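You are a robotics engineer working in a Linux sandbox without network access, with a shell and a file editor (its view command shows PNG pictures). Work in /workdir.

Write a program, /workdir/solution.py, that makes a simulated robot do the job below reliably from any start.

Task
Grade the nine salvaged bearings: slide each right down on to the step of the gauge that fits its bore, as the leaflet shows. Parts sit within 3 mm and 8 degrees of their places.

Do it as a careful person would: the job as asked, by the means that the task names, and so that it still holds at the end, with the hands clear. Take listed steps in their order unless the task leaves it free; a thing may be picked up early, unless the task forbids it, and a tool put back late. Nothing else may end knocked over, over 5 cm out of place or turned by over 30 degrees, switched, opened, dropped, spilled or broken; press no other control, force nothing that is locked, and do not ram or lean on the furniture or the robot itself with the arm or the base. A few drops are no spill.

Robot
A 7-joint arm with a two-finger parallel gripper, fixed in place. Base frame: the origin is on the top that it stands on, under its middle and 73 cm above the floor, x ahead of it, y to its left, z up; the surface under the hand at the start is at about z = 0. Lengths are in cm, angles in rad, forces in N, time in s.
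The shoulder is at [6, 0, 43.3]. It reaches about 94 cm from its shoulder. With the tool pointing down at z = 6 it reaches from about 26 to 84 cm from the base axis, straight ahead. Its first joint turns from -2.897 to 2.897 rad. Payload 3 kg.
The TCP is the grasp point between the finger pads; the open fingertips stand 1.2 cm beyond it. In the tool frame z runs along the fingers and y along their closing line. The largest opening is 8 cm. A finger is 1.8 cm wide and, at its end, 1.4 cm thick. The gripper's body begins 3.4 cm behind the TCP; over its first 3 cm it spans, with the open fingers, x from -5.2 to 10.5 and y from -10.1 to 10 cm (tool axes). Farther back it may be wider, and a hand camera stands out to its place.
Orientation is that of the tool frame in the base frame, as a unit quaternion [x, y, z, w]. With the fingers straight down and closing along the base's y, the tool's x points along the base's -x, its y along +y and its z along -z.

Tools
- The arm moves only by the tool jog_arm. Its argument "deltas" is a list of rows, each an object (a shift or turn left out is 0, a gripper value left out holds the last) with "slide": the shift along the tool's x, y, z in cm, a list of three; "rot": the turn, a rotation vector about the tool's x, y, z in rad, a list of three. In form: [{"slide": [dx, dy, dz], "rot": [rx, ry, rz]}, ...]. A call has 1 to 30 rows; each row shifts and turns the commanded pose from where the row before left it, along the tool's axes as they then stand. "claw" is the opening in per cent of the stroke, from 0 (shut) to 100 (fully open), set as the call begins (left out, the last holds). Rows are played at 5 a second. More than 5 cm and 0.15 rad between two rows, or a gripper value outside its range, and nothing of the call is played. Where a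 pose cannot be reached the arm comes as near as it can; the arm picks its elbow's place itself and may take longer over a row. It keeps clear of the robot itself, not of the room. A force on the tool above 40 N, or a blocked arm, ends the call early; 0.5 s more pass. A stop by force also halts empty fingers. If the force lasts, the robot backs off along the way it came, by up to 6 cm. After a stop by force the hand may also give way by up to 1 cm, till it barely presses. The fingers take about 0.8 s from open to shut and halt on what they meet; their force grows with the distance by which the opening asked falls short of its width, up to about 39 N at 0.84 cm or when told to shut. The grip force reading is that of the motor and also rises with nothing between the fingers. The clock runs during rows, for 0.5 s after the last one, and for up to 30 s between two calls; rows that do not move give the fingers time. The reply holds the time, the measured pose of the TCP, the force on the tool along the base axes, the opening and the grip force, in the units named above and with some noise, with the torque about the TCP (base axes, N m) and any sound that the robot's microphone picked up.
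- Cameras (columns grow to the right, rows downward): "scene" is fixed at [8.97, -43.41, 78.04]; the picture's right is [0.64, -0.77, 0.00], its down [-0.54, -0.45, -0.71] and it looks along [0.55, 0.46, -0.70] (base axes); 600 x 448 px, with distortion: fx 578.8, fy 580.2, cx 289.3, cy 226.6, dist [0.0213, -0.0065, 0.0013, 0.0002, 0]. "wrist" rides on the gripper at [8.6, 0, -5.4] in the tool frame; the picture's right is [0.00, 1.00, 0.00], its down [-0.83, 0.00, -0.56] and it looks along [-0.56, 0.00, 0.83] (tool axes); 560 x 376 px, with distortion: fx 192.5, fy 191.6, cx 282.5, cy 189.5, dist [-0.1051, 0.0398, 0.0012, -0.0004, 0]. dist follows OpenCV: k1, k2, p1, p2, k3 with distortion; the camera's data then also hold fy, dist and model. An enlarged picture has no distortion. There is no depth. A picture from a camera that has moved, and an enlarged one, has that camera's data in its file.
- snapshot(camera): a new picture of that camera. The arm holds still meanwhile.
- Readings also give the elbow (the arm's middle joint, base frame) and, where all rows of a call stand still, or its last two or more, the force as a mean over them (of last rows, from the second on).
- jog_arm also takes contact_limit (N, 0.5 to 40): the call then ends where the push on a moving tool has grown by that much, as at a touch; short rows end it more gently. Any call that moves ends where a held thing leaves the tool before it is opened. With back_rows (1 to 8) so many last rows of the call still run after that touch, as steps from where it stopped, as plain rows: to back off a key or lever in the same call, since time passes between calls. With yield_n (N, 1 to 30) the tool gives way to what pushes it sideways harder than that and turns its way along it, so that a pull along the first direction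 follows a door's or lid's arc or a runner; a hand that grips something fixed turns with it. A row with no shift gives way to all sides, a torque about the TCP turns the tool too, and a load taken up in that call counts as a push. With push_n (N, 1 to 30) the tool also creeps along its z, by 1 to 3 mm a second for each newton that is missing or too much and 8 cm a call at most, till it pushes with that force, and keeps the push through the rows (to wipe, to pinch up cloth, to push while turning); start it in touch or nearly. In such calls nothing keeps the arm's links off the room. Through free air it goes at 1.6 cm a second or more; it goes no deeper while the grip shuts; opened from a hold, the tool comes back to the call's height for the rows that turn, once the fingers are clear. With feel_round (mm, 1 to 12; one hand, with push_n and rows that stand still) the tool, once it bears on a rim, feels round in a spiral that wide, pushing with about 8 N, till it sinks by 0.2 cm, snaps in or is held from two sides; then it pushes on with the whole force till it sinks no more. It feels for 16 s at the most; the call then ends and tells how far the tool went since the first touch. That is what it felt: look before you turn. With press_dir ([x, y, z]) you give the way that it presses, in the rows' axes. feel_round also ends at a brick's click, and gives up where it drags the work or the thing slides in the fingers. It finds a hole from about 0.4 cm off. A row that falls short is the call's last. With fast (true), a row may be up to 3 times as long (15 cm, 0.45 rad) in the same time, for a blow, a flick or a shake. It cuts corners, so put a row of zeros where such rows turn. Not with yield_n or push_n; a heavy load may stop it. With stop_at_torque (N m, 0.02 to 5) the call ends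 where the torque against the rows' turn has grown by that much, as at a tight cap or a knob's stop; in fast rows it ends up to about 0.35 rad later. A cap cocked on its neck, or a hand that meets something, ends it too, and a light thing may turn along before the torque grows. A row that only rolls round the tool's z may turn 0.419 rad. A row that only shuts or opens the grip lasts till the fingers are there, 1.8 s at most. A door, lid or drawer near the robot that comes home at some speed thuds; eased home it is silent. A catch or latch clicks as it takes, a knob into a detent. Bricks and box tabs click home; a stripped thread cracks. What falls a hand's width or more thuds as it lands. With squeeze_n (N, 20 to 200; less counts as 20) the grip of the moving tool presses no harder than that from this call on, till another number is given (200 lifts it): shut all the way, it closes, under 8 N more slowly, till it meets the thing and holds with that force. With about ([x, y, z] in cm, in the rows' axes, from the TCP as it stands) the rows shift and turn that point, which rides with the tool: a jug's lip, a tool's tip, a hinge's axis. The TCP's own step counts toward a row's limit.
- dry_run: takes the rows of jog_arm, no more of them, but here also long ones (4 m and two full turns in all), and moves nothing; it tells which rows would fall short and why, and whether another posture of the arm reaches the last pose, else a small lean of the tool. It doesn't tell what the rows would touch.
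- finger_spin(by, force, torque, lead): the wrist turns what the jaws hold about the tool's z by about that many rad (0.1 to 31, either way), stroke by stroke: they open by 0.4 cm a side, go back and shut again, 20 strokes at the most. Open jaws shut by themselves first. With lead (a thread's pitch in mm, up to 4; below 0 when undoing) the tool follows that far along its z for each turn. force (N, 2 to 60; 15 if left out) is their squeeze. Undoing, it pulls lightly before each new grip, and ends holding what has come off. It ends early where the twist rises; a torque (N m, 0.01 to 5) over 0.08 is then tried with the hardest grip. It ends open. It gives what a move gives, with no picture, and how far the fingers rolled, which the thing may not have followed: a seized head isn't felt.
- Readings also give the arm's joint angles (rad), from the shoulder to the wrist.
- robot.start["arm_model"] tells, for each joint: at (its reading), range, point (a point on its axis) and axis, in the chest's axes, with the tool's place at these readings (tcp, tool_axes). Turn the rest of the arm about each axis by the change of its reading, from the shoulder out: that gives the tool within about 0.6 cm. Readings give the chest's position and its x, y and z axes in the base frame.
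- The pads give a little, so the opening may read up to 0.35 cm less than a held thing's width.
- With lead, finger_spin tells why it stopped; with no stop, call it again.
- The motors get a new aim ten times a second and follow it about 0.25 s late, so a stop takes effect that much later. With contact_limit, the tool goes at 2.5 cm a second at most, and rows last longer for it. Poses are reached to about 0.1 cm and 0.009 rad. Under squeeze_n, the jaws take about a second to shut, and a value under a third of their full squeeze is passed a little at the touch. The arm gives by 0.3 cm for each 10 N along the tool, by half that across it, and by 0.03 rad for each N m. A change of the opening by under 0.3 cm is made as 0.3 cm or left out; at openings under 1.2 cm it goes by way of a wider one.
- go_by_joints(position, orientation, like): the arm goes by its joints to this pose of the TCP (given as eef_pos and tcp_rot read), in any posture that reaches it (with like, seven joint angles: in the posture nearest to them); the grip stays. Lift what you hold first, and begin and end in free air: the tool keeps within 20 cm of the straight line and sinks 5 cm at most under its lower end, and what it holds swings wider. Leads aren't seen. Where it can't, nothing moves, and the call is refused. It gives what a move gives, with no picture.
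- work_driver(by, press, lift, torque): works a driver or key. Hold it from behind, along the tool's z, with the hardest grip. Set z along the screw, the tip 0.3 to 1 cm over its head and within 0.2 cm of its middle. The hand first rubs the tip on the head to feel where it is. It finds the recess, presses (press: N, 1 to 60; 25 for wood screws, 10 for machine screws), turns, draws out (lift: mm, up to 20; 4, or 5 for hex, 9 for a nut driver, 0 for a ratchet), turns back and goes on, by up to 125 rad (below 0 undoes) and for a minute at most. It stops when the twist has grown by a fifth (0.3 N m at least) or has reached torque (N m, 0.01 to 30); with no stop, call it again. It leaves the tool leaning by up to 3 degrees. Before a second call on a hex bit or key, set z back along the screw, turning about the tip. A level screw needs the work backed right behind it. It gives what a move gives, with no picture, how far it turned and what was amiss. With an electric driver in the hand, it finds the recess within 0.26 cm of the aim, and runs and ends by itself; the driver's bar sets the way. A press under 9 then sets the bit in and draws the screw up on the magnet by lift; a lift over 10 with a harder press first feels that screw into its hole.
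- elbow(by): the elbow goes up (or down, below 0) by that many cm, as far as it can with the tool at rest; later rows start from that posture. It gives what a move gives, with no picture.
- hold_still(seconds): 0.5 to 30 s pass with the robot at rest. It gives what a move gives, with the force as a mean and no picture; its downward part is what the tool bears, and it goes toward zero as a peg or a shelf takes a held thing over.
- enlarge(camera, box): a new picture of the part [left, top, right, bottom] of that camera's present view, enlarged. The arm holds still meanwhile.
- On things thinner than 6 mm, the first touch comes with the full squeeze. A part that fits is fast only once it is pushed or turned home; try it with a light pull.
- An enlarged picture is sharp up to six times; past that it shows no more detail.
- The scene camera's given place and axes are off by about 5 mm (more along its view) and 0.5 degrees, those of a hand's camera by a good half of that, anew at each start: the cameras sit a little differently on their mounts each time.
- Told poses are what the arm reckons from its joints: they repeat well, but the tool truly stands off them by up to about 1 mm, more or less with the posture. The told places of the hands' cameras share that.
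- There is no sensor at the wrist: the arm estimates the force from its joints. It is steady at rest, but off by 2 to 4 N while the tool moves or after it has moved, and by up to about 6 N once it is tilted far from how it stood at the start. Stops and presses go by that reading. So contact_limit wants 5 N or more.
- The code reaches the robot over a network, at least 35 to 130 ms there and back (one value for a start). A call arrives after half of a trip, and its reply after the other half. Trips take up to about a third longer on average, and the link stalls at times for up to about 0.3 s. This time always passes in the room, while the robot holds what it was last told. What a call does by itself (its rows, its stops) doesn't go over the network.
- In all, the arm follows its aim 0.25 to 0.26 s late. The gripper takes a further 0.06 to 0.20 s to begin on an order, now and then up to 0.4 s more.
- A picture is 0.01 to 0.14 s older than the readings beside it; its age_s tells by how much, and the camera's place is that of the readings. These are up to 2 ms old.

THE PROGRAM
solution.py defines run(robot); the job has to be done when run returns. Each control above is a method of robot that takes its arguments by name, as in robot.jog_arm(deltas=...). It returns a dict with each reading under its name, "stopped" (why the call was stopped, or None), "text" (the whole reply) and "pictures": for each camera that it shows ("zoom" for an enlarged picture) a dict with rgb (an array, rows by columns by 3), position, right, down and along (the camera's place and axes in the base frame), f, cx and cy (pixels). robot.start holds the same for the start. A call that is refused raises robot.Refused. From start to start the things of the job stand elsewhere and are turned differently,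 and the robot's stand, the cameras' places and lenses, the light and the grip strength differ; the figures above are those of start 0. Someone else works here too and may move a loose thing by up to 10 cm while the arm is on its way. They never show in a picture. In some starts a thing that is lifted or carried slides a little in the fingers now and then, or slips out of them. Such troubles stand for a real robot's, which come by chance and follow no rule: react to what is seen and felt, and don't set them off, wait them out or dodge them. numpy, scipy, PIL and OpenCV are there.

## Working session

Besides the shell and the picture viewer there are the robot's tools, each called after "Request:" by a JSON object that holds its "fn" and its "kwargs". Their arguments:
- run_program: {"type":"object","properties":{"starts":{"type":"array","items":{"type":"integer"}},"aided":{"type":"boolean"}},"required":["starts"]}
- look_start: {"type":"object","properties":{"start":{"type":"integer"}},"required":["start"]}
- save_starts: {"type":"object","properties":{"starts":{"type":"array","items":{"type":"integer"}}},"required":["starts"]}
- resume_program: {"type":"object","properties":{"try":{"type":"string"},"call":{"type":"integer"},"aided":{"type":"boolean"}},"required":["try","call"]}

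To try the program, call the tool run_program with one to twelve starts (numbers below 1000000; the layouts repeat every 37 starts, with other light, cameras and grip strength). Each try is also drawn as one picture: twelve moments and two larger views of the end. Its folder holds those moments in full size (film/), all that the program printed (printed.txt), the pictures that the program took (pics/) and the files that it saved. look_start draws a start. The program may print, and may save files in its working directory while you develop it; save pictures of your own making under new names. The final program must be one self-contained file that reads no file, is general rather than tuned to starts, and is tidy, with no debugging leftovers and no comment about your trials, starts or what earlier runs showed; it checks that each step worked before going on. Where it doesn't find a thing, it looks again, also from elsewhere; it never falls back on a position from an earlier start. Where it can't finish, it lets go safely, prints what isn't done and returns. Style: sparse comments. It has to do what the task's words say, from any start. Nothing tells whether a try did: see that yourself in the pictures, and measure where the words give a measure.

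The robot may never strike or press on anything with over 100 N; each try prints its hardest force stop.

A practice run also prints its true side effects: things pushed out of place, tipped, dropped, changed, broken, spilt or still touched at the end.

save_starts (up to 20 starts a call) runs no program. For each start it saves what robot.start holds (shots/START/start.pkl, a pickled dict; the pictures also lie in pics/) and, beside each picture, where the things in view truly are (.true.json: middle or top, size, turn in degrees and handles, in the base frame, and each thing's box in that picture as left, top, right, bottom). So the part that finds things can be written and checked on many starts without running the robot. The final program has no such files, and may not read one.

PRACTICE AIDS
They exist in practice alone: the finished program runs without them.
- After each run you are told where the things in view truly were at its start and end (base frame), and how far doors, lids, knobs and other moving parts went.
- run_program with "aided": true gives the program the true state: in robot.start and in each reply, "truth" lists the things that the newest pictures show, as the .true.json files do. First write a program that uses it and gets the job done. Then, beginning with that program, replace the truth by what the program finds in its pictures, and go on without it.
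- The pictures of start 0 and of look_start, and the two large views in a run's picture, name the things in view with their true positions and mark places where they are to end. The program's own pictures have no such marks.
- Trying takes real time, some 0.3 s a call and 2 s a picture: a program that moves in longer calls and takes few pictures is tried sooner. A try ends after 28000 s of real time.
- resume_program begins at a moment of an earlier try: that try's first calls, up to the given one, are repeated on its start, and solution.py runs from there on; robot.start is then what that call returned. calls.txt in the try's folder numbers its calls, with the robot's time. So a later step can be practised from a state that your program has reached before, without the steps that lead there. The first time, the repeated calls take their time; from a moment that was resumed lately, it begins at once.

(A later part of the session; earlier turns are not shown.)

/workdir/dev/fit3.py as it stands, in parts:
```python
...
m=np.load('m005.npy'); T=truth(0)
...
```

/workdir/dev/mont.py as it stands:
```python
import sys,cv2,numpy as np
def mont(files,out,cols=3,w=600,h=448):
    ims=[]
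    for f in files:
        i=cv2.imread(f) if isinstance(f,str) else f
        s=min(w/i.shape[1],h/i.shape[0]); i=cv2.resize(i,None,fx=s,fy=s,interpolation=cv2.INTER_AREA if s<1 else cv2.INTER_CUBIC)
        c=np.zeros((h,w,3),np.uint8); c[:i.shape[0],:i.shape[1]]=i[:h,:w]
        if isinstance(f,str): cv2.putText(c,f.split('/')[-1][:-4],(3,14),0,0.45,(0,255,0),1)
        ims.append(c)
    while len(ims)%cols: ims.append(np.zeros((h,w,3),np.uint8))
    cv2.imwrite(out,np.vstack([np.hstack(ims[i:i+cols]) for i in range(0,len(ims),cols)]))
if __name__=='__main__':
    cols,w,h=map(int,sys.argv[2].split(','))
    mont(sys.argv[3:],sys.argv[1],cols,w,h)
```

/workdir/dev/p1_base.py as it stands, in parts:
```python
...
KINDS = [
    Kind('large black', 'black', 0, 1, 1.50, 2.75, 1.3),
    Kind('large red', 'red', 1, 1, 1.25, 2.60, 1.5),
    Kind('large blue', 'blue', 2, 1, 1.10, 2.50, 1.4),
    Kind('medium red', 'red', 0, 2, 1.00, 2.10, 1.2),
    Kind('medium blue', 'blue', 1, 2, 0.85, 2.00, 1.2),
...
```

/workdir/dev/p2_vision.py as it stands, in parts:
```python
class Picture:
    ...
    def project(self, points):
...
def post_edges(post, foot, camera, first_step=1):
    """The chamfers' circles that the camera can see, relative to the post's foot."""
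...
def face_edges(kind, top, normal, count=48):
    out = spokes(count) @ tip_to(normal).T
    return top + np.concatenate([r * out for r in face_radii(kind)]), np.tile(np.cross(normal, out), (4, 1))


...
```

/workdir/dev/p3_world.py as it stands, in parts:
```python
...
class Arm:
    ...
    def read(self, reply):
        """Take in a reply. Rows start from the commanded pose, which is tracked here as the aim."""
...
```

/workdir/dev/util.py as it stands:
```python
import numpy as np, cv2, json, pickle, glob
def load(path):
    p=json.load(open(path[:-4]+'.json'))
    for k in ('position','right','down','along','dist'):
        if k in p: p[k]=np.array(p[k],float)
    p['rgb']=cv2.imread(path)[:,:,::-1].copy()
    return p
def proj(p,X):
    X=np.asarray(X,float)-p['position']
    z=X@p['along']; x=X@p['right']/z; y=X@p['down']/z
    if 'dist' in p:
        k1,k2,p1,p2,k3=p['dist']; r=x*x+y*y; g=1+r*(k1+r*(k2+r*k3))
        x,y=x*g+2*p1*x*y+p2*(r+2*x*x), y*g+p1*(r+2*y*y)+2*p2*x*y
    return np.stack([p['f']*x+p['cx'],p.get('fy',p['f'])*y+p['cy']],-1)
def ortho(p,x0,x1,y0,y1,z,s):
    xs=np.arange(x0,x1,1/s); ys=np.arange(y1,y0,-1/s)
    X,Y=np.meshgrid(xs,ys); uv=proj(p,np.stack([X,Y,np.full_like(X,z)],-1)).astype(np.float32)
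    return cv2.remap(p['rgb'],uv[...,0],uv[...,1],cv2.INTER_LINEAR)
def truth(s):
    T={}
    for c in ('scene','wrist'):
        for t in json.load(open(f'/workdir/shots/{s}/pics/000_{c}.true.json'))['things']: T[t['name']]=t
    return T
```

```bash
cd /workdir; grep -v EXTRA runs/010_start0/printed.txt | head -120 | cut -c1-230; cat /tmp/plan_a.txt /tmp/plan_b.txt | awk '/^start/{s=$2} /NO GRASP|None|missing|grasp ([3-9]|[1-9][0-9])\./{print s": "$0}'; grep -c start /tmp/plan_?.txt
```

```text
  [   2 0.7] find_plate: ('#None', ('ERR', array([-0.25, -0.12,  0.  ])), 0.79)
  [   3 0.5] find_plate: ('#None', ('ERR', array([-0.12,  0.25,  0.  ])), 0.59)
  [   7 0.7] go: cost 22.8 opt [ 0. 35.  3.] at [64.55  6.35 32.54] q [ 0.09  0.63 -0.01  1.4   0.05  1.72  0.08] plan-q [ 0.01 -0.   -0.01  0.    0.   -0.   -0.01]
  [   9 0.7] find_plate: ('#1', ('ERR', array([0.25, 0.12, 0.  ])), 0.66)
  [  11 0.1] locate_post: #2 post 0 shift [-0.16  0.08 -0.02] score 0.62
  [  12 0.2] locate_post: #2 post 2 shift [-0.07  0.08 -0.1 ] score 0.70
  [  12 0.1] locate_post: #2 post 0 shift [-0.09  1.01 -1.61] score 0.46
  [  12 0.1] locate_post: #2 post 2 shift [-0.14  0.98 -0.01] score 0.34
  [  16 0.7] go: cost 12.9 opt [90.  5.  3.] at [58.23 19.96 39.98] q [ 0.14  0.08  0.26  2.04 -0.12  1.05 -1.12] plan-q [-0.25  0.    0.26  0.   -0.02  0.    0.02]
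  [  18 0.3] find_leaflet: (('ERR', array([0.12, 0.17, 1.34])), 0.65)
  [  22 0.6] go: cost 0.7 opt [90.  5.  3.] at [58.26  2.85 26.49] q [-0.04  0.18  0.11  2.31 -0.17  0.66 -1.37] plan-q [-0.12  0.    0.12 -0.   -0.03  0.    0.02]
  [  26 1.5] locate_post: #4 post 1 shift [-0.41 -0.14  0.17] score 0.76
  [  30 0.6] go: cost 0.7 opt [45.  5.  3.] at [67.47  7.93 15.71] q [ 0.13  0.65  0.01  1.87 -0.09  0.69 -0.58] plan-q [-0.02 -0.    0.02 -0.   -0.02  0.    0.01]
  [  36 2.0] locate_post: #5 post 2 shift [-0.39 -0.11  0.13] score 0.80
  [  41 0.7] go: cost 1.3 opt [-45.  50.  20.] at [57.29 -0.52 10.44] q [-0.12  0.87 -0.07  1.68  0.51  1.4   0.3 ] plan-q [ 0.12  0.   -0.14 -0.01  0.09  0.04 -0.06]
  [  45 1.5] locate_post: #6 post 0 shift [-0.12 -0.08  0.23] score 0.82
  [  51 0.7] go: cost 1.3 opt [-90.   5.   3.] at [49.73  6.54 16.65] q [ 0.41  0.28 -0.21  2.57  0.47  0.32  1.33] plan-q [ 0.31  0.01 -0.27 -0.01  0.22  0.02 -0.15]
  [  55 2.1] locate_post: #7 post 0 shift [-0.11 -0.    0.15] score 0.75
  [  60 0.6] go: cost 0.8 opt [-30.   5.   3.] at [67.21  6.81 16.62] q [ 0.2   0.63 -0.1   1.89  0.16  0.71  0.51] plan-q [ 0.11  0.   -0.11 -0.    0.1   0.01 -0.06]
  [  65 2.0] locate_post: #8 post 2 shift [-0.28  0.05  0.18] score 0.76
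  [  65 0.1] calibrate: (array([-0.05,  0.1 ,  0.19]), array([ 4.96, -4.13,  1.94]), ('ERR', array([ 0.01,  0.02, -0.04])), array([0.15, 0.13, 0.13, 0.14, 0.1 ]))
  [  65 0.2] find_leaflet: (('ERR', array([0.12, 0.17, 0.32])), 0.64)
  [  66 0.2] find_board: (('ERR', array([ 0.01,  0.02, -0.04])), 0.89)
  [  71 0.6] go: cost 0.6 opt [15. 35.  3.] at [39.59 14.53 19.59] q [0.27 0.26 0.1  2.4  0.05 1.09 0.08] plan-q [-0.1   0.    0.1  -0.   -0.03  0.    0.02]
  [  98 17.2] find_rings: #9 could_lie
        large red 0.95 c [31.43  1.51  2.09] tilt 0.3 ERR [0.03 0.11 0.09]/0
        medium blue 0.92 c [40.27 11.15  2.09] tilt 0.5 ERR [-0.03  0.05  0.29]/0
        small blue 0.90 c [41.15 -0.68  1.9 ] tilt 0.4 ERR [-0.05  0.12  0.2 ]/0
        medium black 0.87 c [27.82 12.07  2.07] tilt 0.5 ERR [0.12 0.07 0.27]/0
        small red 0.70 c [40.47  4.57  1.79] tilt 1.8 ERR [-0.03  0.07  0.19]/0
        large black 0.55 c [27.6  12.03  1.25] tilt 0.7 ERR [-51.6   -5.57  -0.65]/0
  [ 109 0.6] go: cost 0.5 opt [ 0. 35.  3.] at [39.7  -2.97 19.59] q [ 0.04  0.2  -0.11  2.49 -0.02  1.06 -0.06] plan-q [ 0.11  0.   -0.11  0.    0.03  0.   -0.03]
  [ 129 14.3] find_rings: #10 could_lie
        large red 0.96 c [31.46  1.39  2.19] tilt 0.8 ERR [ 0.06 -0.01  0.19]/0
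        small blue 0.92 c [41.15 -0.83  2.03] tilt 0.4 ERR [-0.05 -0.03  0.33]/0
        medium blue 0.89 c [40.31 11.05  2.01] tilt 1.0 ERR [ 0.01 -0.05  0.21]/0
        medium black 0.87 c [27.82 11.89  2.06] tilt 0.3 ERR [ 0.12 -0.11  0.26]/0
        small red 0.78 c [40.5   4.49  1.78] tilt 2.7 ERR [-0.   -0.01  0.18]/0
  [ 139 0.6] go: cost 1.3 opt [90. 35.  3.] at [81.    2.75 19.58] q [ 0.21  1.03 -0.07  1.11 -0.59  1.19 -1.12] plan-q [-0.03  0.    0.06 -0.01 -0.05  0.02  0.02]
  [ 159 13.3] find_rings: #11 could_lie
        medium red 0.96 c [84.5   4.46  2.03] tilt 0.3 ERR [ 0.   -0.04  0.23]/0
        large blue 0.92 c [72.46 -8.11  2.17] tilt 0.4 ERR [0.06 0.09 0.27]/0
        small black 0.86 c [74.28  2.08  1.99] tilt 1.2 ERR [ 0.08 -0.02  0.29]/0
  [ 170 0.6] go: cost 0.9 opt [105.  35.   3.] at [79.56 18.36 19.55] q [ 0.38  1.04 -0.01  1.1  -0.66  1.17 -1.14] plan-q [-0.07 -0.    0.12 -0.01 -0.11  0.03  0.04]
  [ 193 14.5] find_rings: #12 could_lie
        large black 0.95 c [79.22 17.62  2.08] tilt 1.0 ERR [0.02 0.02 0.18]/0
        medium red 0.88 c [84.46  4.6   2.  ] tilt 0.2 ERR [-0.04  0.1   0.2 ]/0
        small black 0.84 c [74.23  2.25  1.92] tilt 0.7 ERR [0.03 0.15 0.22]/0
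  [ 226 8.6] go: cost 2.0 opt [-90.  45.   0.] at [79.18 17.85 10.84] q [-0.03  1.16  0.19  1.19  0.79  0.94  1.09] plan-q [ 0.01 -0.   -0.01 -0.    0.02  0.   -0.01]
  [ 236 5.9] find_rings: #13 could_lie
        large black 0.94 c [79.21 17.59  2.07] tilt 0.3 ERR [ 0.01 -0.01  0.17]/0
  [ 255 2.2] find_rings: #14 in_fingers
        large black 0.92 c [79.18 17.6   9.79] tilt 0.4 ERR [-0.02  0.    0.19]/0
  [ 255 2.3] measure_held: top [-0.24 -0.01  0.33] pitch 44.9 roll -0.5 w 5.43
  [ 264 0.7] go: cost 1.4 opt [-90.   0.] at [49.56 15.04 12.97] q [-0.27  0.51  0.42  2.39  1.28  0.61  0.47] plan-q [-0.32  0.04  0.31  0.01 -0.11 -0.13  0.03]
  [ 265 0.1] locate_post: #15 post 0 shift [-0.08  0.48 -0.36] score 0.10
  [ 266 0.5] find_plate: ('#None', ('ERR', array([-0.25, -0.12,  0.  ])), 0.79)
  [ 267 0.4] find_plate: ('#None', ('ERR', array([-0.12,  0.25,  0.  ])), 0.59)
  [ 274 0.6] go: cost 0.9 opt [ 0. 35.  3.] at [64.7   6.53 32.56] q [-0.09  0.65  0.24  1.38 -0.06  1.74  0.16] plan-q [-0.17  0.01  0.23 -0.   -0.11  0.    0.07]
  [ 277 0.7] find_plate: ('#16', ('ERR', array([ 0.12,  0.  , -1.15])), 0.35)
  [ 280 0.6] go: cost 0.5 opt [ 0. 35.  3.] at [64.55  6.4  32.54] q [-0.09  0.64  0.24  1.4  -0.06  1.72  0.16] plan-q [-0.17  0.01  0.23  0.   -0.11 -0.    0.08]
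  [ 283 0.6] find_plate: ('#17', ('ERR', array([ 0.12,  0.  , -0.57])), 0.36)
  [ 287 0.6] go: cost 0.5 opt [ 0. 35.  3.] at [64.58  6.76 32.53] q [-0.08  0.65  0.24  1.39 -0.06  1.73  0.16] plan-q [-0.17  0.01  0.23  0.   -0.11 -0.    0.08]
  [ 289 0.6] find_plate: ('#18', ('ERR', array([ 0.12,  0.  , -1.15])), 0.37)
  [ 293 0.6] go: cost 0.4 opt [ 0. 35.  3.] at [61.72 -0.02 32.49] q [-0.17  0.53  0.2   1.57 -0.08  1.66  0.06] plan-q [-0.17  0.01  0.2   0.   -0.08  0.    0.06]
  [ 295 0.7] find_plate: ('#19', ('ERR', array([ 0.12, -0.12,  0.  ])), 0.47)
  [ 297 0.1] locate_post: #20 post 0 shift [-0.08  0.17 -0.08] score 0.61
  [ 298 0.1] locate_post: #20 post 2 shift [-0.79  0.16 -0.41] score 0.17
  [ 298 0.1] locate_post: #20 post 0 shift [-0.8   1.09 -0.85] score 0.18
  [ 298 0.1] locate_post: #20 post 2 shift [ 0.27  0.1  -0.06] score 0.40
  [ 304 0.6] go: cost 1.2 opt [90.  5.  3.] at [58.15 19.66 39.97] q [-0.11  0.09  0.51  2.05 -0.14  1.05 -1.1 ] plan-q [-0.5   0.01  0.51  0.   -0.05  0.    0.03]
  [ 306 0.2] find_leaflet: (('ERR', array([0.25, 0.17, 0.66])), 0.69)
  [ 311 0.6] go: cost 0.7 opt [90.  5.  3.] at [58.07  2.65 26.44] q [-0.27  0.19  0.34  2.31 -0.24  0.67 -1.32] plan-q [-0.35  0.01  0.35 -0.   -0.1   0.01  0.07]
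  [ 314 1.5] locate_post: #22 post 1 shift [-0.13  0.16  0.04] score 0.82
  [ 321 0.6] go: cost 0.8 opt [45.  5.  3.] at [67.3   7.69 15.73] q [-0.04  0.65  0.18  1.88 -0.26  0.7  -0.48] plan-q [-0.19  0.01  0.2  -0.   -0.19  0.02  0.12]
  [ 326 2.0] locate_post: #23 post 2 shift [-0.14  0.13  0.05] score 0.86
  [ 334 0.8] go: cost 1.0 opt [-45.  65.   3.] at [55.13  1.53 10.7 ] q [-0.28  0.98  0.1   1.58  0.46  1.61  0.36] plan-q [-0.02  0.01  0.02 -0.   -0.02 -0.    0.01]
  [ 338 1.7] locate_post: #24 post 0 shift [-0.09  0.13  0.06] score 0.92
  [ 345 0.8] go: cost 1.3 opt [-90.   5.   3.] at [49.52  6.32 16.67] q [ 0.25  0.26 -0.08  2.58  0.37  0.3   1.4 ] plan-q [ 0.16  0.   -0.13 -0.    0.12  0.01 -0.08]
  [ 349 1.9] locate_post: #25 post 0 shift [-0.11  0.15  0.02] score 0.87
  [ 356 0.6] go: cost 0.8 opt [-30.   5.   3.] at [67.16  6.56 16.57] q [0.08 0.62 0.02 1.9  0.05 0.69 0.58] plan-q [-0.    0.    0.    0.   -0.01 -0.    0.01]
  [ 360 1.9] locate_post: #26 post 2 shift [-0.12  0.13  0.05] score 0.84
  [ 360 0.0] calibrate: (array([-0.08,  0.07,  0.18]), array([ 4.76, -2.81,  0.1 ]), ('ERR', array([-0.01,  0.02, -0.17])), array([0.08, 0.05, 0.19, 0.12, 0.06]))
  [ 361 0.2] find_leaflet: (('ERR', array([0.12, 0.17, 0.32])), 0.68)
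  [ 361 0.3] find_board: (('ERR', array([ 0.06,  0.02, -0.06])), 0.77)
  [ 368 2.1] find_rings: #27 in_fingers
        large black 0.86 c [67.67  6.24 15.75] tilt 40.0 ERR [-0.13  0.04  0.05]/40
  [ 368 2.1] measure_held: top [-0.21 -0.03  0.34] pitch 44.7 roll 0.0 w 5.43
  [ 377 0.8] go: cost 1.1 opt [90.  0.] at [49.52 -0.82 12.97] q [ 0.29  0.47 -0.09  2.37 -1.08  0.85 -0.4 ] plan-q [-0.02  0.    0.02 -0.   -0.01  0.01  0.01]
  [ 379 0.1] locate_post: #28 post 0 shift [ 0.07 -0.49 -0.29] score 0.09
  [ 380 0.6] find_plate: ('#None', ('ERR', array([-0.25, -0.12,  0.  ])), 0.79)
  [ 381 0.5] find_plate: ('#None', ('ERR', array([-0.12,  0.25,  0.  ])), 0.59)
  [ 387 0.6] go: cost 0.8 opt [15. 35.  3.] at [64.5   8.31 32.51] q [ 0.18  0.64 -0.02  1.38 -0.05  1.74 -0.1 ] plan-q [ 0.01  0.   -0.02 -0.    0.01  0.   -0.  ]
  [ 389 0.6] find_plate: ('#29', ('ERR', array([ 0.12,  0.  , -0.31])), 0.42)
  [ 392 0.5] go: cost 0.4 opt [15. 35.  3.] at [64.26  8.11 32.53] q [ 0.18  0.63 -0.02  1.39 -0.05  1.73 -0.1 ] plan-q [ 0.01  0.   -0.02 -0.    0.01  0.   -0.  ]
  [ 395 0.6] find_plate: ('#30', ('ERR', array([ 0.12,  0.  , -0.31])), 0.44)
  [ 398 0.6] go: cost 0.4 opt [15. 35.  3.] at [64.38  8.51 32.58] q [ 0.18  0.64 -0.02  1.38 -0.05  1.73 -0.09] plan-q [ 0.01  0.   -0.01 -0.    0.01  0.   -0.  ]
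  [ 400 0.6] find_plate: ('#31', ('ERR', array([ 0.12,  0.  , -0.31])), 0.41)
  [ 404 0.5] go: cost 0.4 opt [ 0. 35.  3.] at [61.72  0.01 32.53] q [ 0.07  0.53 -0.09  1.57  0.04  1.66 -0.03] plan-q [ 0.07 -0.   -0.09  0.    0.03 -0.   -0.03]
  [ 406 0.6] find_plate: ('#32', ('ERR', array([0.  , 0.  , 0.57])), 0.48)
  [ 408 0.1] locate_post: #33 post 0 shift [-0.06  0.19 -0.33] score 0.60
  [ 408 0.1] locate_post: #33 post 2 shift [-1.08 -0.16 -0.08] score 0.17
  [ 409 0.1] locate_post: #33 post 0 shift [-0.91  1.03 -0.33] score 0.15
  [ 409 0.1] locate_post: #33 post 2 shift [-0.12  0.39  0.01] score 0.38
  [ 416 0.6] go: cost 1.2 opt [90.  5.  3.] at [57.73 19.84 39.91] q [ 0.19  0.07  0.2   2.06 -0.11  1.04 -1.12] plan-q [-0.2  -0.    0.2   0.   -0.02 -0.    0.01]
  [ 418 0.2] find_leaflet: (('ERR', array([0.1 , 0.13, 0.21])), 0.7)
  [ 422 0.6] go: cost 0.7 opt [90.  5.  3.] at [57.98  2.77 26.46] q [ 0.01  0.18  0.06  2.32 -0.17  0.65 -1.38] plan-q [-0.07 -0.    0.07  0.   -0.03 -0.    0.02]
  [ 426 1.5] locate_post: #35 post 1 shift [ 0.01 -0.    0.04] score 0.79
  [ 433 0.7] go: cost 0.7 opt [45.  5.  3.] at [67.26  7.88 15.75] q [ 0.17  0.64 -0.03  1.89 -0.05  0.68 -0.6 ] plan-q [ 0.01  0.   -0.01 -0.    0.02 -0.   -0.01]
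  [ 438 1.9] locate_post: #36 post 2 shift [-0.02 -0.14  0.  ] score 0.85
  [ 446 0.7] go: cost 1.0 opt [-45.  65.   3.] at [54.92  1.42 10.69] q [-0.14  0.97 -0.07  1.58  0.57  1.66  0.28] plan-q [ 0.12  0.   -0.15 -0.01  0.09  0.05 -0.07]
  [ 450 1.7] locate_post: #37 post 0 shift [0.02 0.07 0.08] score 0.89
  [ 457 0.7] go: cost 1.4 opt [-90.   5.   3.] at [49.51  6.3  16.66] q [ 0.45  0.28 -0.26  2.57  0.51  0.32  1.29] plan-q [ 0.36  0.01 -0.31 -0.02  0.25  0.03 -0.19]
  [ 462 2.1] locate_post: #38 post 0 shift [0.01 0.16 0.04] score 0.88
  [ 468 0.6] go: cost 0.8 opt [-30.   5.   3.] at [67.04  6.78 16.66] q [ 0.26  0.62 -0.16  1.9   0.22  0.71  0.47] plan-q [ 0.17  0.01 -0.18 -0.01  0.16  0.01 -0.1 ]
  [ 473 2.1] locate_post: #39 post 2 shift [-0.02 -0.08  0.06] score 0.86
  [ 473 0.1] calibrate: (array([-0.09,  0.11,  0.19]), array([ 6.32, -2.31, -0.33]), ('ERR', array([-0.  ,  0.  , -0.18])), array([0.12, 0.18, 0.19, 0.14, 0.18]))
  [ 473 0.2] find_leaflet: (('ERR', array([0.1 , 0.13, 0.21])), 0.7)
  [ 473 0.2] find_board: (('ERR', array([-0.  ,  0.06,  0.17])), 0.78)
  [ 480 1.6] find_rings: #40 in_fingers
2:    large black  [82.  18.   2.5] tilt  0 grasp 3.3 [-105.   30.] 0.0 rows 19 | place ('3.3', 30, 0.5) rows 25 maxz 24 t 8.5 0.4 0.5 0.7
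3:    large red    [15.6 22.6  2.7] tilt  0 grasp 4.3 [75. 50.] 1.0 rows 16 | place ('1.0', 90, 0.0) rows 16 maxz 17 t 11.2 0.9 0.9 1.1
3:    medium black NO GRASP [ 6.54 24.14  1.96] [-0.46 -0.46  0.75]
6:    small red    [ 36.6 -23.3   2. ] tilt  0 grasp 3.9 [105.  40.] 0.0 rows 29 | place ('0.6', 15, 0.0) rows 23 maxz 21 t 16.1 0.7 0.3 0.8
8:    medium black [21.51  8.4   1.84] tilt 32 grasp 3.3 [ 0. 70.] 0.0 rows 11 | place ('1.0', -45, 0.0) rows 18 maxz 18 t 4.4 0.5 0.3 0.7
9:    medium black [ 16.5 -11.6   2.3] tilt  0 grasp 4.3 [-15.  50.] 1.0 rows 12 | place ('0.3', 0, 0.0) rows 16 maxz 24 t 4.1 0.4 0.3 1.2
12:    small red    [37.6  2.9  2. ] tilt  0 grasp 4.7 [150.  35.] 0.0 rows 32 | place ('0.5', 0, 0.0) rows 28 maxz 30 t 16.8 0.4 0.3 0.6
13:    large black  [75.6 21.2  2.5] tilt  0 grasp 3.1 [-90.  35.] 0.0 rows 19 | place ('3.3', 30, 0.5) rows 23 maxz 23 t 14.0 0.5 1.2 0.8
14:    medium black NO GRASP [20.5  0.2  1.1] [0. 0. 1.]
15:    medium red   [89.66  4.9   1.96] tilt 25 grasp 3.5 [-180.   55.] 0.0 rows 42 | place ('1.5', 90, 0.0) rows 26 maxz 37 t 3.4 0.8 0.4 1.1
20:    large black  [80.7 15.   2.5] tilt  0 grasp 4.2 [-165.   20.] 0.0 rows 30 | place ('4.8', 15, 1.0) rows 37 maxz 22 t 8.0 0.3 0.7 0.3
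25:    large black  [76.5 20.9  2.5] tilt  0 grasp 3.1 [-90.  30.] 0.0 rows 25 | place ('3.2', 30, 0.5) rows 24 maxz 24 t 15.1 1.1 1.0 0.8
25:    medium black [27.9  25.67  1.8 ] tilt 29 grasp 2.8 [-105.   10.] 0.0 rows None | place ('0.5', 15, 0.0) rows None maxz None t 4.2 3.1 0.3 0.9
29:    large red NO GRASP [19.82 -5.1   2.08] [-0.24  0.    0.97]
30:    large black  [52.2 66.5  2.5] tilt  0 grasp 3.6 [-165.   30.] 0.0 rows 32 | place ('3.2', 30, 0.5) rows 26 maxz 22 t 9.0 1.2 1.7 1.4
32:    medium black [24.3 19.8  1.1] tilt  0 grasp 4.0 [-45.  40.] 0.0 rows 16 | place ('0.5', 0, 0.0) rows 20 maxz 23 t 7.9 0.5 0.3 0.6
/tmp/plan_a.txt:19
/tmp/plan_b.txt:18
```

```bash
cd /workdir; ls runs/010_start0/pics | head -40; ls runs/010_start0/pics | wc -l; du -sh runs/010_start0; cat dev/fitmodel.py; grep -m3 EXTRA runs/010_start0/printed.txt
```

```text
000_scene.json
000_scene.png
000_wrist.json
000_wrist.png
004_wrist.json
004_wrist.png
006_zoom.json
006_zoom.png
010_wrist.json
010_wrist.png
013_zoom.json
013_zoom.png
017_zoom.json
017_zoom.png
021_zoom.json
021_zoom.png
025_zoom.json
025_zoom.png
029_zoom.json
029_zoom.png
033_zoom.json
033_zoom.png
037_zoom.json
037_zoom.png
041_zoom.json
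041_zoom.png
045_zoom.json
045_zoom.png
051_zoom.json
051_zoom.png
058_zoom.json
058_zoom.png
062_zoom.json
062_zoom.png
066_wrist.json
066_wrist.png
069_wrist.json
069_wrist.png
072_wrist.json
072_wrist.png
1990
252M	runs/010_start0
from util import *
from scipy.optimize import least_squares
from scipy.spatial.transform import Rotation as Rot
np.set_printoptions(precision=3,suppress=True,linewidth=150)
L=pickle.load(open('../runs/005_start0/log.pkl','rb'))
def corr(p,m):
    M=np.stack([p['right'],p['down'],p['along']],1); q=dict(p)
    M2=M@Rot.from_rotvec(m[3:6]).as_matrix()
    q.update(position=p['position']+M@m[:3],right=M2[:,0],down=M2[:,1],along=M2[:,2]); return q
def rect(l,c,m=np.zeros(6),s=80):
    p=corr(l['pic'],m); v=np.array(c)-p['position']; v[2]=0; v/=np.linalg.norm(v); u=np.cross(v,[0,0,1])
    A,Z=np.meshgrid(np.arange(-2.5,2.5,1/s),np.arange(10,2,-1/s))
    X=np.array([c[0],c[1],0])+A[...,None]*u+Z[...,None]*np.array([0,0,1])
    uv=proj(p,X).astype(np.float32)
    o=cv2.remap(p['rgb'],uv[...,0],uv[...,1],cv2.INTER_CUBIC)[:,:,::-1].copy()
    for z in np.arange(2,10,.5): cv2.line(o,(0,int((10-z)*s)),(40,int((10-z)*s)),(0,255,0),1); cv2.putText(o,str(z),(0,int((10-z)*s)),0,.4,(0,255,0))
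    for a in np.arange(-2,2.1,.5): cv2.line(o,(int((a+2.5)*s),0),(int((a+2.5)*s),30),(0,255,0),1)
    return o
if __name__=='__main__':
    cv2.imwrite('/tmp/m.png',np.hstack([rect(L[12+i],[x,7.7,6]) for i,x in enumerate((50,58,66))]))
    EXTRA {'every row is in reach': ''}
    EXTRA {'taken': ''}
    EXTRA {'2.99 times; it has an f, cx and cy of its own': ''}
```

```bash
cd /workdir/dev; cat > rl.py <<'E'
import pickle,glob,sys,time
from util import load
from mont import mont
exec(''.join(open('/workdir/dev/'+f).read() for f in ('p1_base.py','p2_vision.py','p3_world.py','p4_plan.py')))
np.set_printoptions(precision=3,suppress=True,linewidth=200)
class Run:
    def __init__(s,name):
        s.dir=glob.glob(f'/workdir/runs/{name}*')[0]
        s.files=sorted(glob.glob(s.dir+'/pics/*.png'),key=lambda f:int(f.split('/')[-1].split('_')[0]))[2:]
        try: s.log=pickle.load(open(s.dir+'/log.pkl','rb'))
        except Exception: s.log=[]
    def entry(s,n): return [e for e in s.log if e[1]==n]
    def pic(s,n):
        p=Picture(load(s.files[n-1])); e=s.entry(n)
        if e: p.position,p.axes=e[0][2],e[0][3]
        return p
def draw(p,pts,k=1,col=(0,255,0),im=None):
    if im is None: im=cv2.resize(np.ascontiguousarray(p.data['rgb'][:,:,::-1]),None,fx=k,fy=k,interpolation=cv2.INTER_CUBIC)
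    for u in p.project(pts): cv2.circle(im,tuple(np.round(((u+.5)*k-.5)*16).astype(int)),12,col,-1,cv2.LINE_AA,4)
    return im
E
cat > /tmp/v.py <<'E'
import sys; sys.path.insert(0,'/workdir/dev')
from rl import *
r=Run('010'); ims=[]
for n in (5,6,7,15,28,991):
    e=r.entry(n)[0]; p=r.pic(n); print(n,e[4:])
    f=e[7][0] if e[7][1]>.3 else e[5]
    ims.append(draw(p,post_edges(e[4],f,p.position)[0]+f,1.2))
mont(ims,'/tmp/m.png',3,672,450)
E
python3 /tmp/v.py; cat fit3.py | head -60
```

```text
5 (2, array([66.75 ,  7.125,  0.   ]), (1.4, 0.9), (array([66.365,  7.01 ,  0.135]), np.float64(0.798387707594568)))
6 (0, array([49.75 ,  7.125,  0.   ]), (1.4, 0.9), (array([49.626,  7.04 ,  0.232]), np.float64(0.8194233189688809)))
7 (0, array([49.75 ,  7.125,  0.   ]), (1.4, 0.9), (array([49.641,  7.122,  0.149]), np.float64(0.7518909603802376)))
15 (0, array([49.511,  7.023,  0.   ]), (0.6, 0.05, 1), (array([49.433,  7.504, -0.36 ]), np.float64(0.09930059769013848)))
28 (0, array([49.494,  7.048,  0.   ]), (0.6, 0.05, 1), (array([49.567,  6.553, -0.293]), np.float64(0.09210593814380019)))
991 (2, array([66.513,  7.017,  0.   ]), (0.6, 0.05, 1), (array([66.509,  7.013,  0.058]), np.float64(0.456928122173181)))
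from fitmodel import *
exec(open('fit2.py').read().split('R0=')[0].split('import sys')[1])
m=np.load('m005.npy'); T=truth(0)
th=np.linspace(0,2*np.pi,120,endpoint=False); U=np.stack([np.cos(th),np.sin(th),0*th],1)
bore={'large black':3.0,'large red':2.5,'large blue':2.2,'medium red':2.0,'medium blue':1.7,'medium black':1.5,'small blue':1.2,'small black':1.0,'small red':.8}
for l in L[18:]:
    t=T[l['tag']]; p=corr(l['pic'],m); img=cv2.GaussianBlur(p['rgb'].astype(np.float32),(0,0),.7)
    Ro=t['size'][0]/2; Ri=bore[l['tag'][:-8]]/2; z=1.2+t['size'][2]; w=Ro-Ri
    x=np.array([t['centre'][0],t['centre'][1],Ro-.05,Ro-.2*w,Ri+.2*w,Ri+.05])
    def pts(x): return np.concatenate([[x[0],x[1],z]+r*U for r in x[2:]])
    for reach in (6,4,3,2,2):
        X=pts(x); uv=proj(p,X); tt=proj(p,X+.01*np.tile(np.cross([0,0,1],U),(4,1)))-uv; n=np.stack([tt[:,1],-tt[:,0]],1); n/=np.linalg.norm(n,axis=1)[:,None]
        off,st=edges(img,uv,n,reach); ok=st>8; e=uv+off[:,None]*n
        s=least_squares(lambda x:((proj(p,pts(x))-e)*n).sum(1)[ok],x,loss='soft_l1',f_scale=.5); x=s.x
    mid=np.array([x[0],x[1],z])+(x[3]+x[4])/2*U; q=proj(p,mid).astype(int)
    print(l['tag'][:-8].ljust(13),x[:2]-t['centre'][:2],Ro,Ri,x[2:],'d',np.array([Ro-x[2],Ro-x[3],x[4]-Ri,x[5]-Ri]),'frac',np.array([Ro-x[3],x[4]-Ri])/w,'%.2f'%np.median(np.abs(s.fun)),np.median(p['rgb'][q[:,1],q[:,0]],0))
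```

View /tmp/m.png

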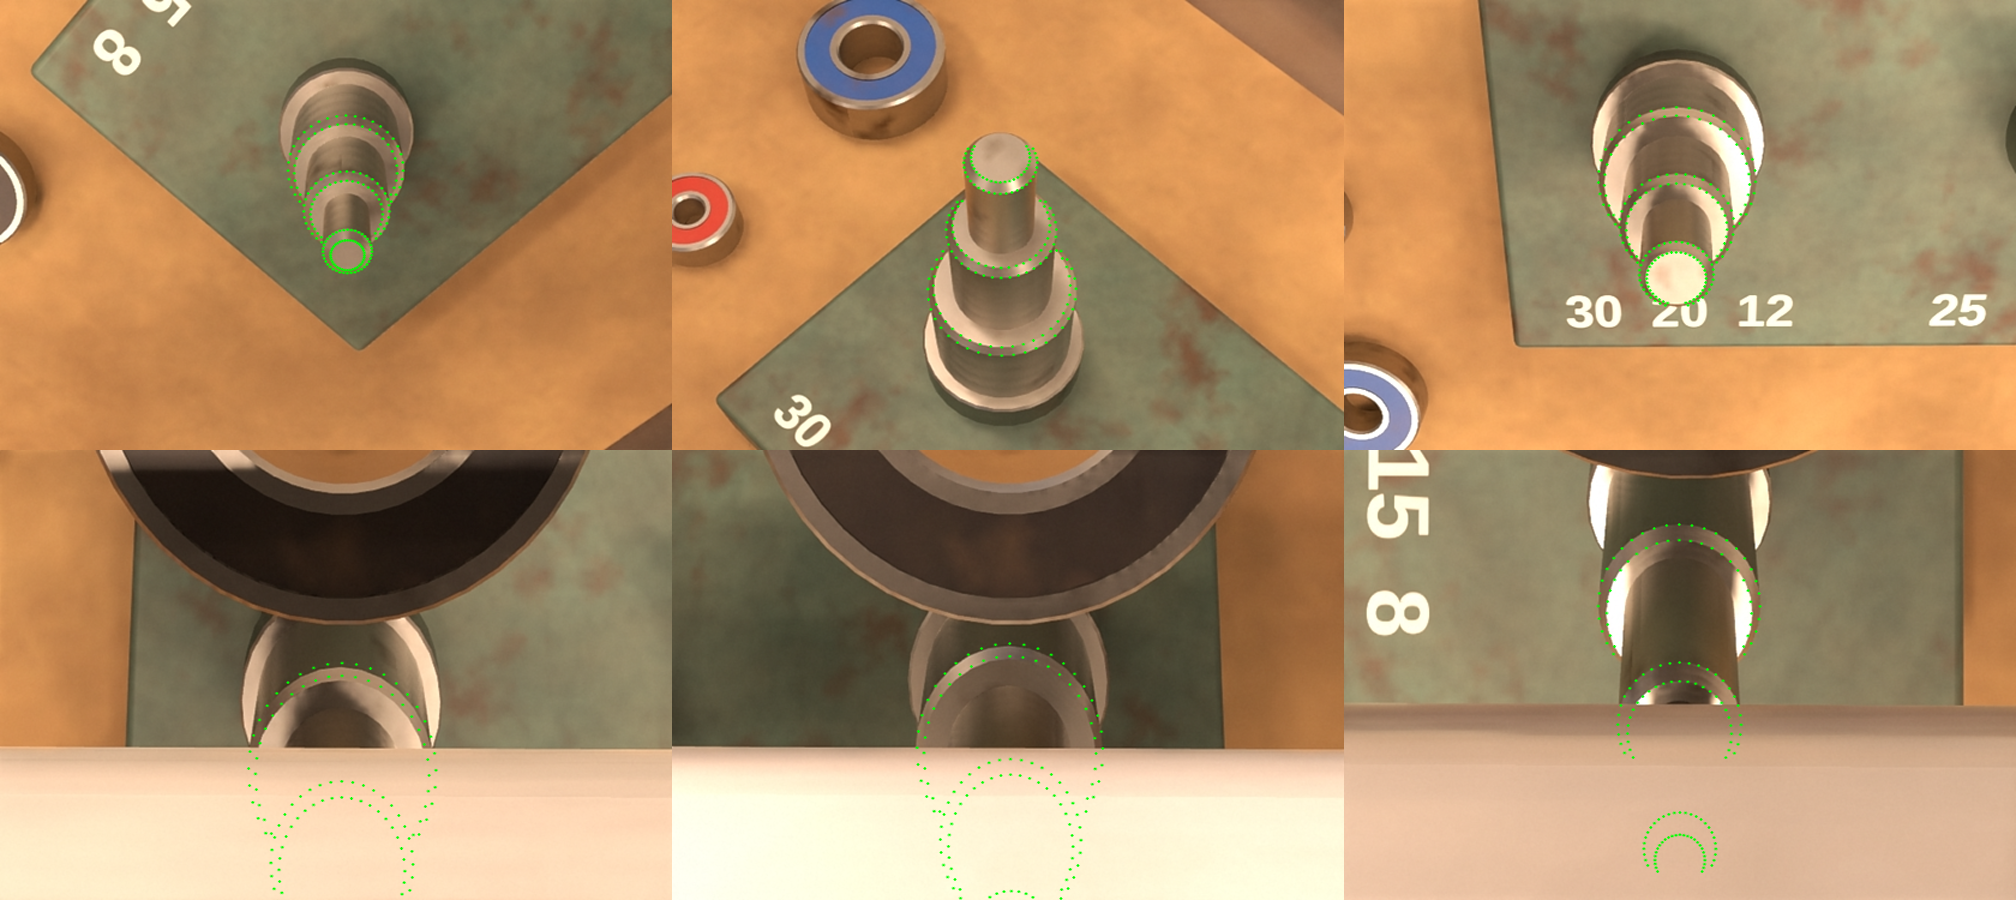

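```bash
cd /workdir/dev; cat fit2.py; python3 -c "
import numpy as np; print(np.load('m005.npy'))"; python3 fit3.py; python3 fit2.py | tail -30
```

```text
from fitmodel import *
import sys
def edges(img,uv,nrm,reach,sig=None):
    t=np.arange(-reach-1,reach+1.01,0.5)
    P=(uv[:,None,:]+t[None,:,None]*nrm[:,None,:]).astype(np.float32)
    v=cv2.remap(img,P[...,0],P[...,1],cv2.INTER_LINEAR,borderMode=cv2.BORDER_REPLICATE)
    g=np.linalg.norm(v[:,2:]-v[:,:-2],axis=2); t=t[1:-1]
    pk=(g[:,1:-1]>=g[:,:-2])&(g[:,1:-1]>g[:,2:])
    sc=np.where(pk,g[:,1:-1],0)*np.exp(-.5*(t[1:-1]/(reach*.6))**2)
    i=sc.argmax(1)+1; k=np.arange(len(i)); a,b,c=g[k,i-1],g[k,i],g[k,i+1]
    off=t[i]+0.25*(a-c)/np.minimum(a-2*b+c,-1e-6)
    H,W=img.shape[:2]
    ok=(sc.max(1)>0)&(uv[:,0]>3)&(uv[:,0]<W-4)&(uv[:,1]>3)&(uv[:,1]<H-4)
    return off,np.where(ok,b,0)
R0=np.array([[1.8,1.5,1.0,.6],[1.55,1.25,.85,.5],[1.4,1.1,.75,.4]])
Z0=np.array([[3.3,5.4,7.4,9.2],[3.3,5.6,7.6,9.3],[3.3,5.5,7.4,9.0]])
def unpack(x):
    return dict(m=x[:6],xy=x[6:12].reshape(3,2),R=R0+x[12:24].reshape(3,4),Z=Z0+x[24:36].reshape(3,4),ch=x[36:40],cz=x[40:44],sh=x[44:].reshape(-1,3))
th=np.linspace(0,2*np.pi,48,endpoint=False); U=np.stack([np.cos(th),np.sin(th),0*th],1)
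def pts(P,k):
    c=np.r_[P['xy'][k],0]; out=[]
    for j in range(4):
        out.append(c+(P['R'][k,j]-P['ch'][j])*U+[0,0,P['Z'][k,j]])
        out.append(c+P['R'][k,j]*U+[0,0,P['Z'][k,j]-P['cz'][j]])
    return np.concatenate(out)
def visible(P,k,X,cam):
    c=P['xy'][k]; d=cam-X; vis=np.ones(len(X),bool)
    for j in range(4):
        for z in np.linspace(P['Z'][k,j]-2 if j else 2.5,P['Z'][k,j]-.1,12):
            t=(z-X[:,2])/d[:,2]; q=X[:,:2]+t[:,None]*d[:,:2]
            vis&=~((t>0.002)&(np.linalg.norm(q-c,axis=1)<P['R'][k,j]+(.03 if 1 else 0))&(z>X[:,2]+.16))
    n=np.tile(U,(8,1)); dn=d/np.linalg.norm(d,axis=1)[:,None]
    low=np.repeat(np.arange(8)%2==1,48)
    f=((n+[0,0,1])*dn).sum(1)/1.414
    vis&=np.where(low,f>.3,(f>.3)|(f<-.05))
    return vis
V=L[:18]
x=np.r_[np.zeros(6),50,7.5,58,7.5,66,7.5,np.zeros(24),.07,.14,.14,.12,.07,.14,.14,.12,np.zeros(3*len(V))]
imgs=[cv2.GaussianBlur(l['pic']['rgb'].astype(np.float32),(0,0),.7) for l in V]
def cam(i,P):
    p=corr(V[i]['pic'],P['m']); p['position']=p['position']+P['sh'][i]; return p
shift=np.zeros((len(V),2))
for it,reach in enumerate((3,3,3,2,2,2)):
    P=unpack(x); obs=[]
    for i,l in enumerate(V):
        k=i%3; p=cam(i,P); X=pts(P,k); vis=visible(P,k,X,p['position'])
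        uv=proj(p,X); T=np.tile(np.cross([0,0,1],U),(8,1)); t=proj(p,X+.01*T)-uv; n=np.stack([t[:,1],-t[:,0]],1); n/=np.linalg.norm(n,axis=1)[:,None]
        if it==0:
            gx=cv2.Sobel(imgs[i],-1,1,0); gy=cv2.Sobel(imgs[i],-1,0,1); best=(-1,)
            for dx in range(-25,26):
                for dy in range(-25,26):
                    q=np.round(uv[vis]+[dx,dy]).astype(int); q[:,0]=q[:,0].clip(0,559); q[:,1]=q[:,1].clip(0,374)
                    s=np.sqrt(np.linalg.norm(gx[q[:,1],q[:,0]]*n[vis,:1]+gy[q[:,1],q[:,0]]*n[vis,1:],axis=1)).sum()
                    if s>best[0]: best=(s,dx,dy)
            uv=uv+best[1:]; print(i,best[1:],end='; ')
        off,st=edges(imgs[i],uv,n,reach); ok=vis&(st>10)
        obs.append((ok,uv[ok]+off[ok,None]*n[ok],n[ok]))
    def res(x):
        P=unpack(x)
        r=[((proj(cam(i,P),pts(P,i%3)[ok])-e)*n).sum(1) for i,(ok,e,n) in enumerate(obs)]
        return np.concatenate(r+[P['sh'].ravel()/.015,[(P['Z'][1,3]-9.3)*3]])
    s=least_squares(res,x,loss='soft_l1',f_scale=.5); x=s.x
    print('\nrms',np.median(np.abs(s.fun)),len(s.fun))
for k,v in unpack(x).items(): print(k,v)
P=unpack(x); ims=[]
for i in (0,4,8,9,13,17):
    o=cv2.resize(V[i]['pic']['rgb'][:,140:420,::-1],None,fx=2,fy=2); p=cam(i,P); X=pts(P,i%3); 
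    for u in proj(p,X[visible(P,i%3,X,p['position'])]): cv2.circle(o,(int((u[0]-140)*2+1),int(u[1]*2+1)),1,(255,0,0),-1)
    ims.append(o)
cv2.imwrite('/tmp/m.png',np.hstack([ims[0],ims[2],ims[4]]))
np.save('m005.npy',P['m'])
[-0.00545563  0.07959501  0.44234719  0.00810265 -0.00491476 -0.00128676]
large black   [-0.053 -0.046] 2.75 1.5 [2.65  2.453 1.732 1.534] d [0.1   0.297 0.232 0.034] frac [0.238 0.185] 0.10 [102.5  82.   69. ]
medium red    [-0.062 -0.059] 2.1 1.0 [2.012 1.846 1.21  1.043] d [0.088 0.254 0.21  0.043] frac [0.231 0.191] 0.09 [212.   98.   77.5]
small blue    [-0.046 -0.045] 1.6 0.6 [1.518 1.376 0.795 0.652] d [0.082 0.224 0.195 0.052] frac [0.224 0.195] 0.08 [ 91.5 100.  139. ]
large red     [-0.051 -0.039] 2.6 1.25 [2.5   2.288 1.503 1.289] d [0.1   0.312 0.253 0.039] frac [0.231 0.188] 0.10 [184.   67.5  51.5]
medium blue   [-0.049 -0.019] 2.0 0.85 [1.913 1.741 1.071 0.898] d [0.087 0.259 0.221 0.048] frac [0.225 0.192] 0.09 [ 88. 100. 144.]
small black   [-0.072 -0.04 ] 1.5 0.5 [1.418 1.272 0.697 0.551] d [0.082 0.228 0.197 0.051] frac [0.228 0.197] 0.08 [116.  93.  77.]
large blue    [-0.062 -0.069] 2.5 1.1 [2.404 2.178 1.367 1.14 ] d [0.096 0.322 0.267 0.04 ] frac [0.23 0.19] 0.10 [109.  112.  143.5]
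medium black  [-0.043 -0.037] 1.75 0.75 [1.667 1.524 0.944 0.801] d [0.083 0.226 0.194 0.051] frac [0.226 0.194] 0.08 [77. 62. 52.]
small red     [-0.053 -0.025] 1.2 0.4 [1.123 1.02  0.558 0.455] d [0.077 0.18  0.158 0.055] frac [0.225 0.197] 0.10 [210.  75.  56.]
m [-0.005  0.08   0.442  0.008 -0.005 -0.001]
xy [[49.486  6.951]
 [57.987  6.941]
 [66.477  6.966]]
R [[1.756 1.472 0.977 0.582]
 [1.51  1.224 0.827 0.481]
 [1.361 1.077 0.73  0.383]]
Z [[3.523 5.511 7.401 9.091]
 [3.538 5.72  7.608 9.197]
 [3.526 5.612 7.401 8.891]]
ch [0.019 0.117 0.116 0.116]
cz [0.103 0.132 0.131 0.129]
sh [[-0.018 -0.001  0.029]
 [-0.015 -0.031  0.003]
 [-0.    -0.005  0.001]
 [ 0.007 -0.006  0.001]
 [ 0.019 -0.005 -0.   ]
 [ 0.062  0.006  0.016]
 [ 0.005  0.02  -0.01 ]
 [-0.001  0.006 -0.006]
 [ 0.001  0.034 -0.007]
 [-0.077 -0.053  0.042]
 [ 0.021 -0.001  0.547]
 [-0.075 -0.023  0.012]
 [ 0.002 -0.    -0.01 ]
 [-0.001  0.001 -0.   ]
 [-0.021 -0.002 -0.009]
 [ 0.003  0.009 -0.004]
 [-0.007  0.011 -0.008]
 [ 0.012  0.001 -0.004]]
```

```bash
cd /workdir; grep -v EXTRA runs/010_start0/printed.txt > /tmp/p.txt; grep -E "bearing:|====|DRY|STOP" /tmp/p.txt | cut -c1-150 | uniq -c | head -40; grep -E "^        medium black" /tmp/p.txt | tail -8;  grep -E "^        " /tmp/p.txt | awk '{print $1,$2,$3}' | sort | uniq -c | awk '$4<0.7' | head -50
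```

```text
      3 large black bearing: it does not go on to its step
      1     STOP jog_arm stopped in row 27: the force on the tool changed by as much as was asked; the commanded pose now lies on the row's line, as far along
      2 large black bearing: it does not go on to its step
      1     STOP jog_arm stopped in row 27: the force on the tool changed by as much as was asked; the commanded pose now lies on the row's line, as far along
      3 large black bearing: it does not go on to its step
      1   [6869 1301.8] grade: ======== large black False [58.0, -5.0, 1.9]
      1 large red bearing: it does not go on to its step
      1     STOP jog_arm stopped in row 26: the force on the tool changed by as much as was asked; the commanded pose now lies on the row's line, as far along
      7 large red bearing: it is not where it was seen
      1   [7973 388.1] grade: ======== large red False [58.0, -4.9, 3.3]
      1 large blue bearing: it does not go on to its step
      1     STOP jog_arm stopped in row 25: the force on the tool changed by as much as was asked; the commanded pose now lies on the row's line, as far along
      1 large blue bearing: it does not go on to its step
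      1     STOP jog_arm stopped in row 28: the force on the tool changed by as much as was asked; the commanded pose now lies on the row's line, as far along
      1 large blue bearing: it does not go on to its step
      1     STOP jog_arm stopped in row 26: the force on the tool changed by as much as was asked; the commanded pose now lies on the row's line, as far along
      1   [9542 392.7] grade: ======== large blue True [66.5, 7.0, 4.3]
      8 medium black bearing: no clear way for the arm
      1   [9581 38.5] grade: ======== medium black False [27.7, 12.0, 1.8]
        medium black 0.87 c [27.82 12.07  2.07] tilt 0.5 ERR [0.12 0.07 0.27]/0
        medium black 0.87 c [27.82 11.89  2.06] tilt 0.3 ERR [ 0.12 -0.11  0.26]/0
        medium black 0.56 c [50.19 -4.72  2.67] tilt 11.0 ERR [ 22.49 -16.72   0.87]/0
        medium black 0.95 c [49.88 10.36  3.55] tilt 57.5 ERR [22.18 -1.64  1.75]/0
      1 large black 0.55
      1 medium black 0.56
      1 small black 0.50
      1 small black 0.52
      2 small black 0.53
      1 small black 0.60
      1 small blue 0.61
```

```bash
cd /workdir; grep -m2 STOP /tmp/p.txt; grep -B8 -A3 "medium black 0.95" /tmp/p.txt | cut -c1-200; cat > /tmp/v.py <<'E'
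import sys,re; sys.path.insert(0,'/workdir/dev')
from rl import *
r=Run('010'); ims=[]
for e in r.log:
    if e[0]=='rings':
        for n,top,nor,sc in e[6]:
            t=e[7].get(n+' bearing')
            if t and np.linalg.norm(top-t['centre'])>2 and len(ims)<9 and (sc>0.59 or len(ims)<2):
                p=r.pic(e[1]); k=[k for k in KINDS if k.name==n][0]; print(e[1],n,top,sc)
                ims.append(draw(p,face_edges(k,top,nor)[0],1.2)); break
mont(ims,'/tmp/m.png',3,672,450)
E
python3 /tmp/v.py
```

```text
    STOP jog_arm stopped in row 27: the force on the tool changed by as much as was asked; the commanded pose now lies on the row's line, as far along as the tool got [50.17, -4.68, 3.06] [-1.5, -0.3, 0.6] 5.36
    STOP jog_arm stopped in row 27: the force on the tool changed by as much as was asked; the commanded pose now lies on the row's line, as far along as the tool got [58.09, -4.86, 3.1] [-0.7, -1.0, 2.2] 5.43
  [7566 0.5] go: cost 0.6 opt [-15.  35.   3.] at [ 63.49 -12.54  19.57] q [ 0.26  0.94 -0.66  1.43  0.46  1.58 -0.24] plan-q [ 0.48  0.13 -0.66 -0.02  0.44  0.08 -0.27]
  [7577 10.0] find_rings: #783 could_lie
        large red 0.78 c [57.88 -4.64  3.46] tilt 29.8 ERR [-0.12  0.26  0.16]/0
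  [7590 3.3] go: cost 1.6 opt [-75.  40.   0.] at [58.06 -5.09 12.04] q [-0.02  1.02 -0.45  1.62  1.13  1.81  0.3 ] plan-q [ 0.48  0.08 -0.58 -0.05  0.37  0.29 -0.16]
  [7598 6.8] find_rings: #784 could_lie
large red bearing: it is not where it was seen
  [7606 0.6] go: cost 0.7 opt [ 0. 35.  3.] at [63.68 -4.96 19.57] q [ 0.39  0.88 -0.6   1.5   0.35  1.52 -0.3 ] plan-q [ 0.46  0.11 -0.6  -0.01  0.39  0.04 -0.25]
  [7618 10.3] find_rings: #785 could_lie
        medium black 0.95 c [49.88 10.36  3.55] tilt 57.5 ERR [22.18 -1.64  1.75]/0
        small black 0.53 c [57.28  1.91  3.71] tilt 96.8 ERR [-16.92  -0.19   2.01]/0
  [7625 0.5] go: cost 0.6 opt [-15.  35.   3.] at [ 63.51 -12.52  19.48] q [ 0.23  0.92 -0.62  1.43  0.44  1.57 -0.22] plan-q [ 0.46  0.12 -0.62 -0.02  0.42  0.07 -0.26]
  [7636 10.3] find_rings: #786 could_lie
9 large black [27.589 12.033  1.897] 0.547321482924124
259 medium black [50.116 -4.644  3.214] 0.5573585749599471
785 medium black [49.876 10.827  3.846] 0.9518329101297145
988 small black [55.75  -4.506  1.971] 0.6044041369913234
```

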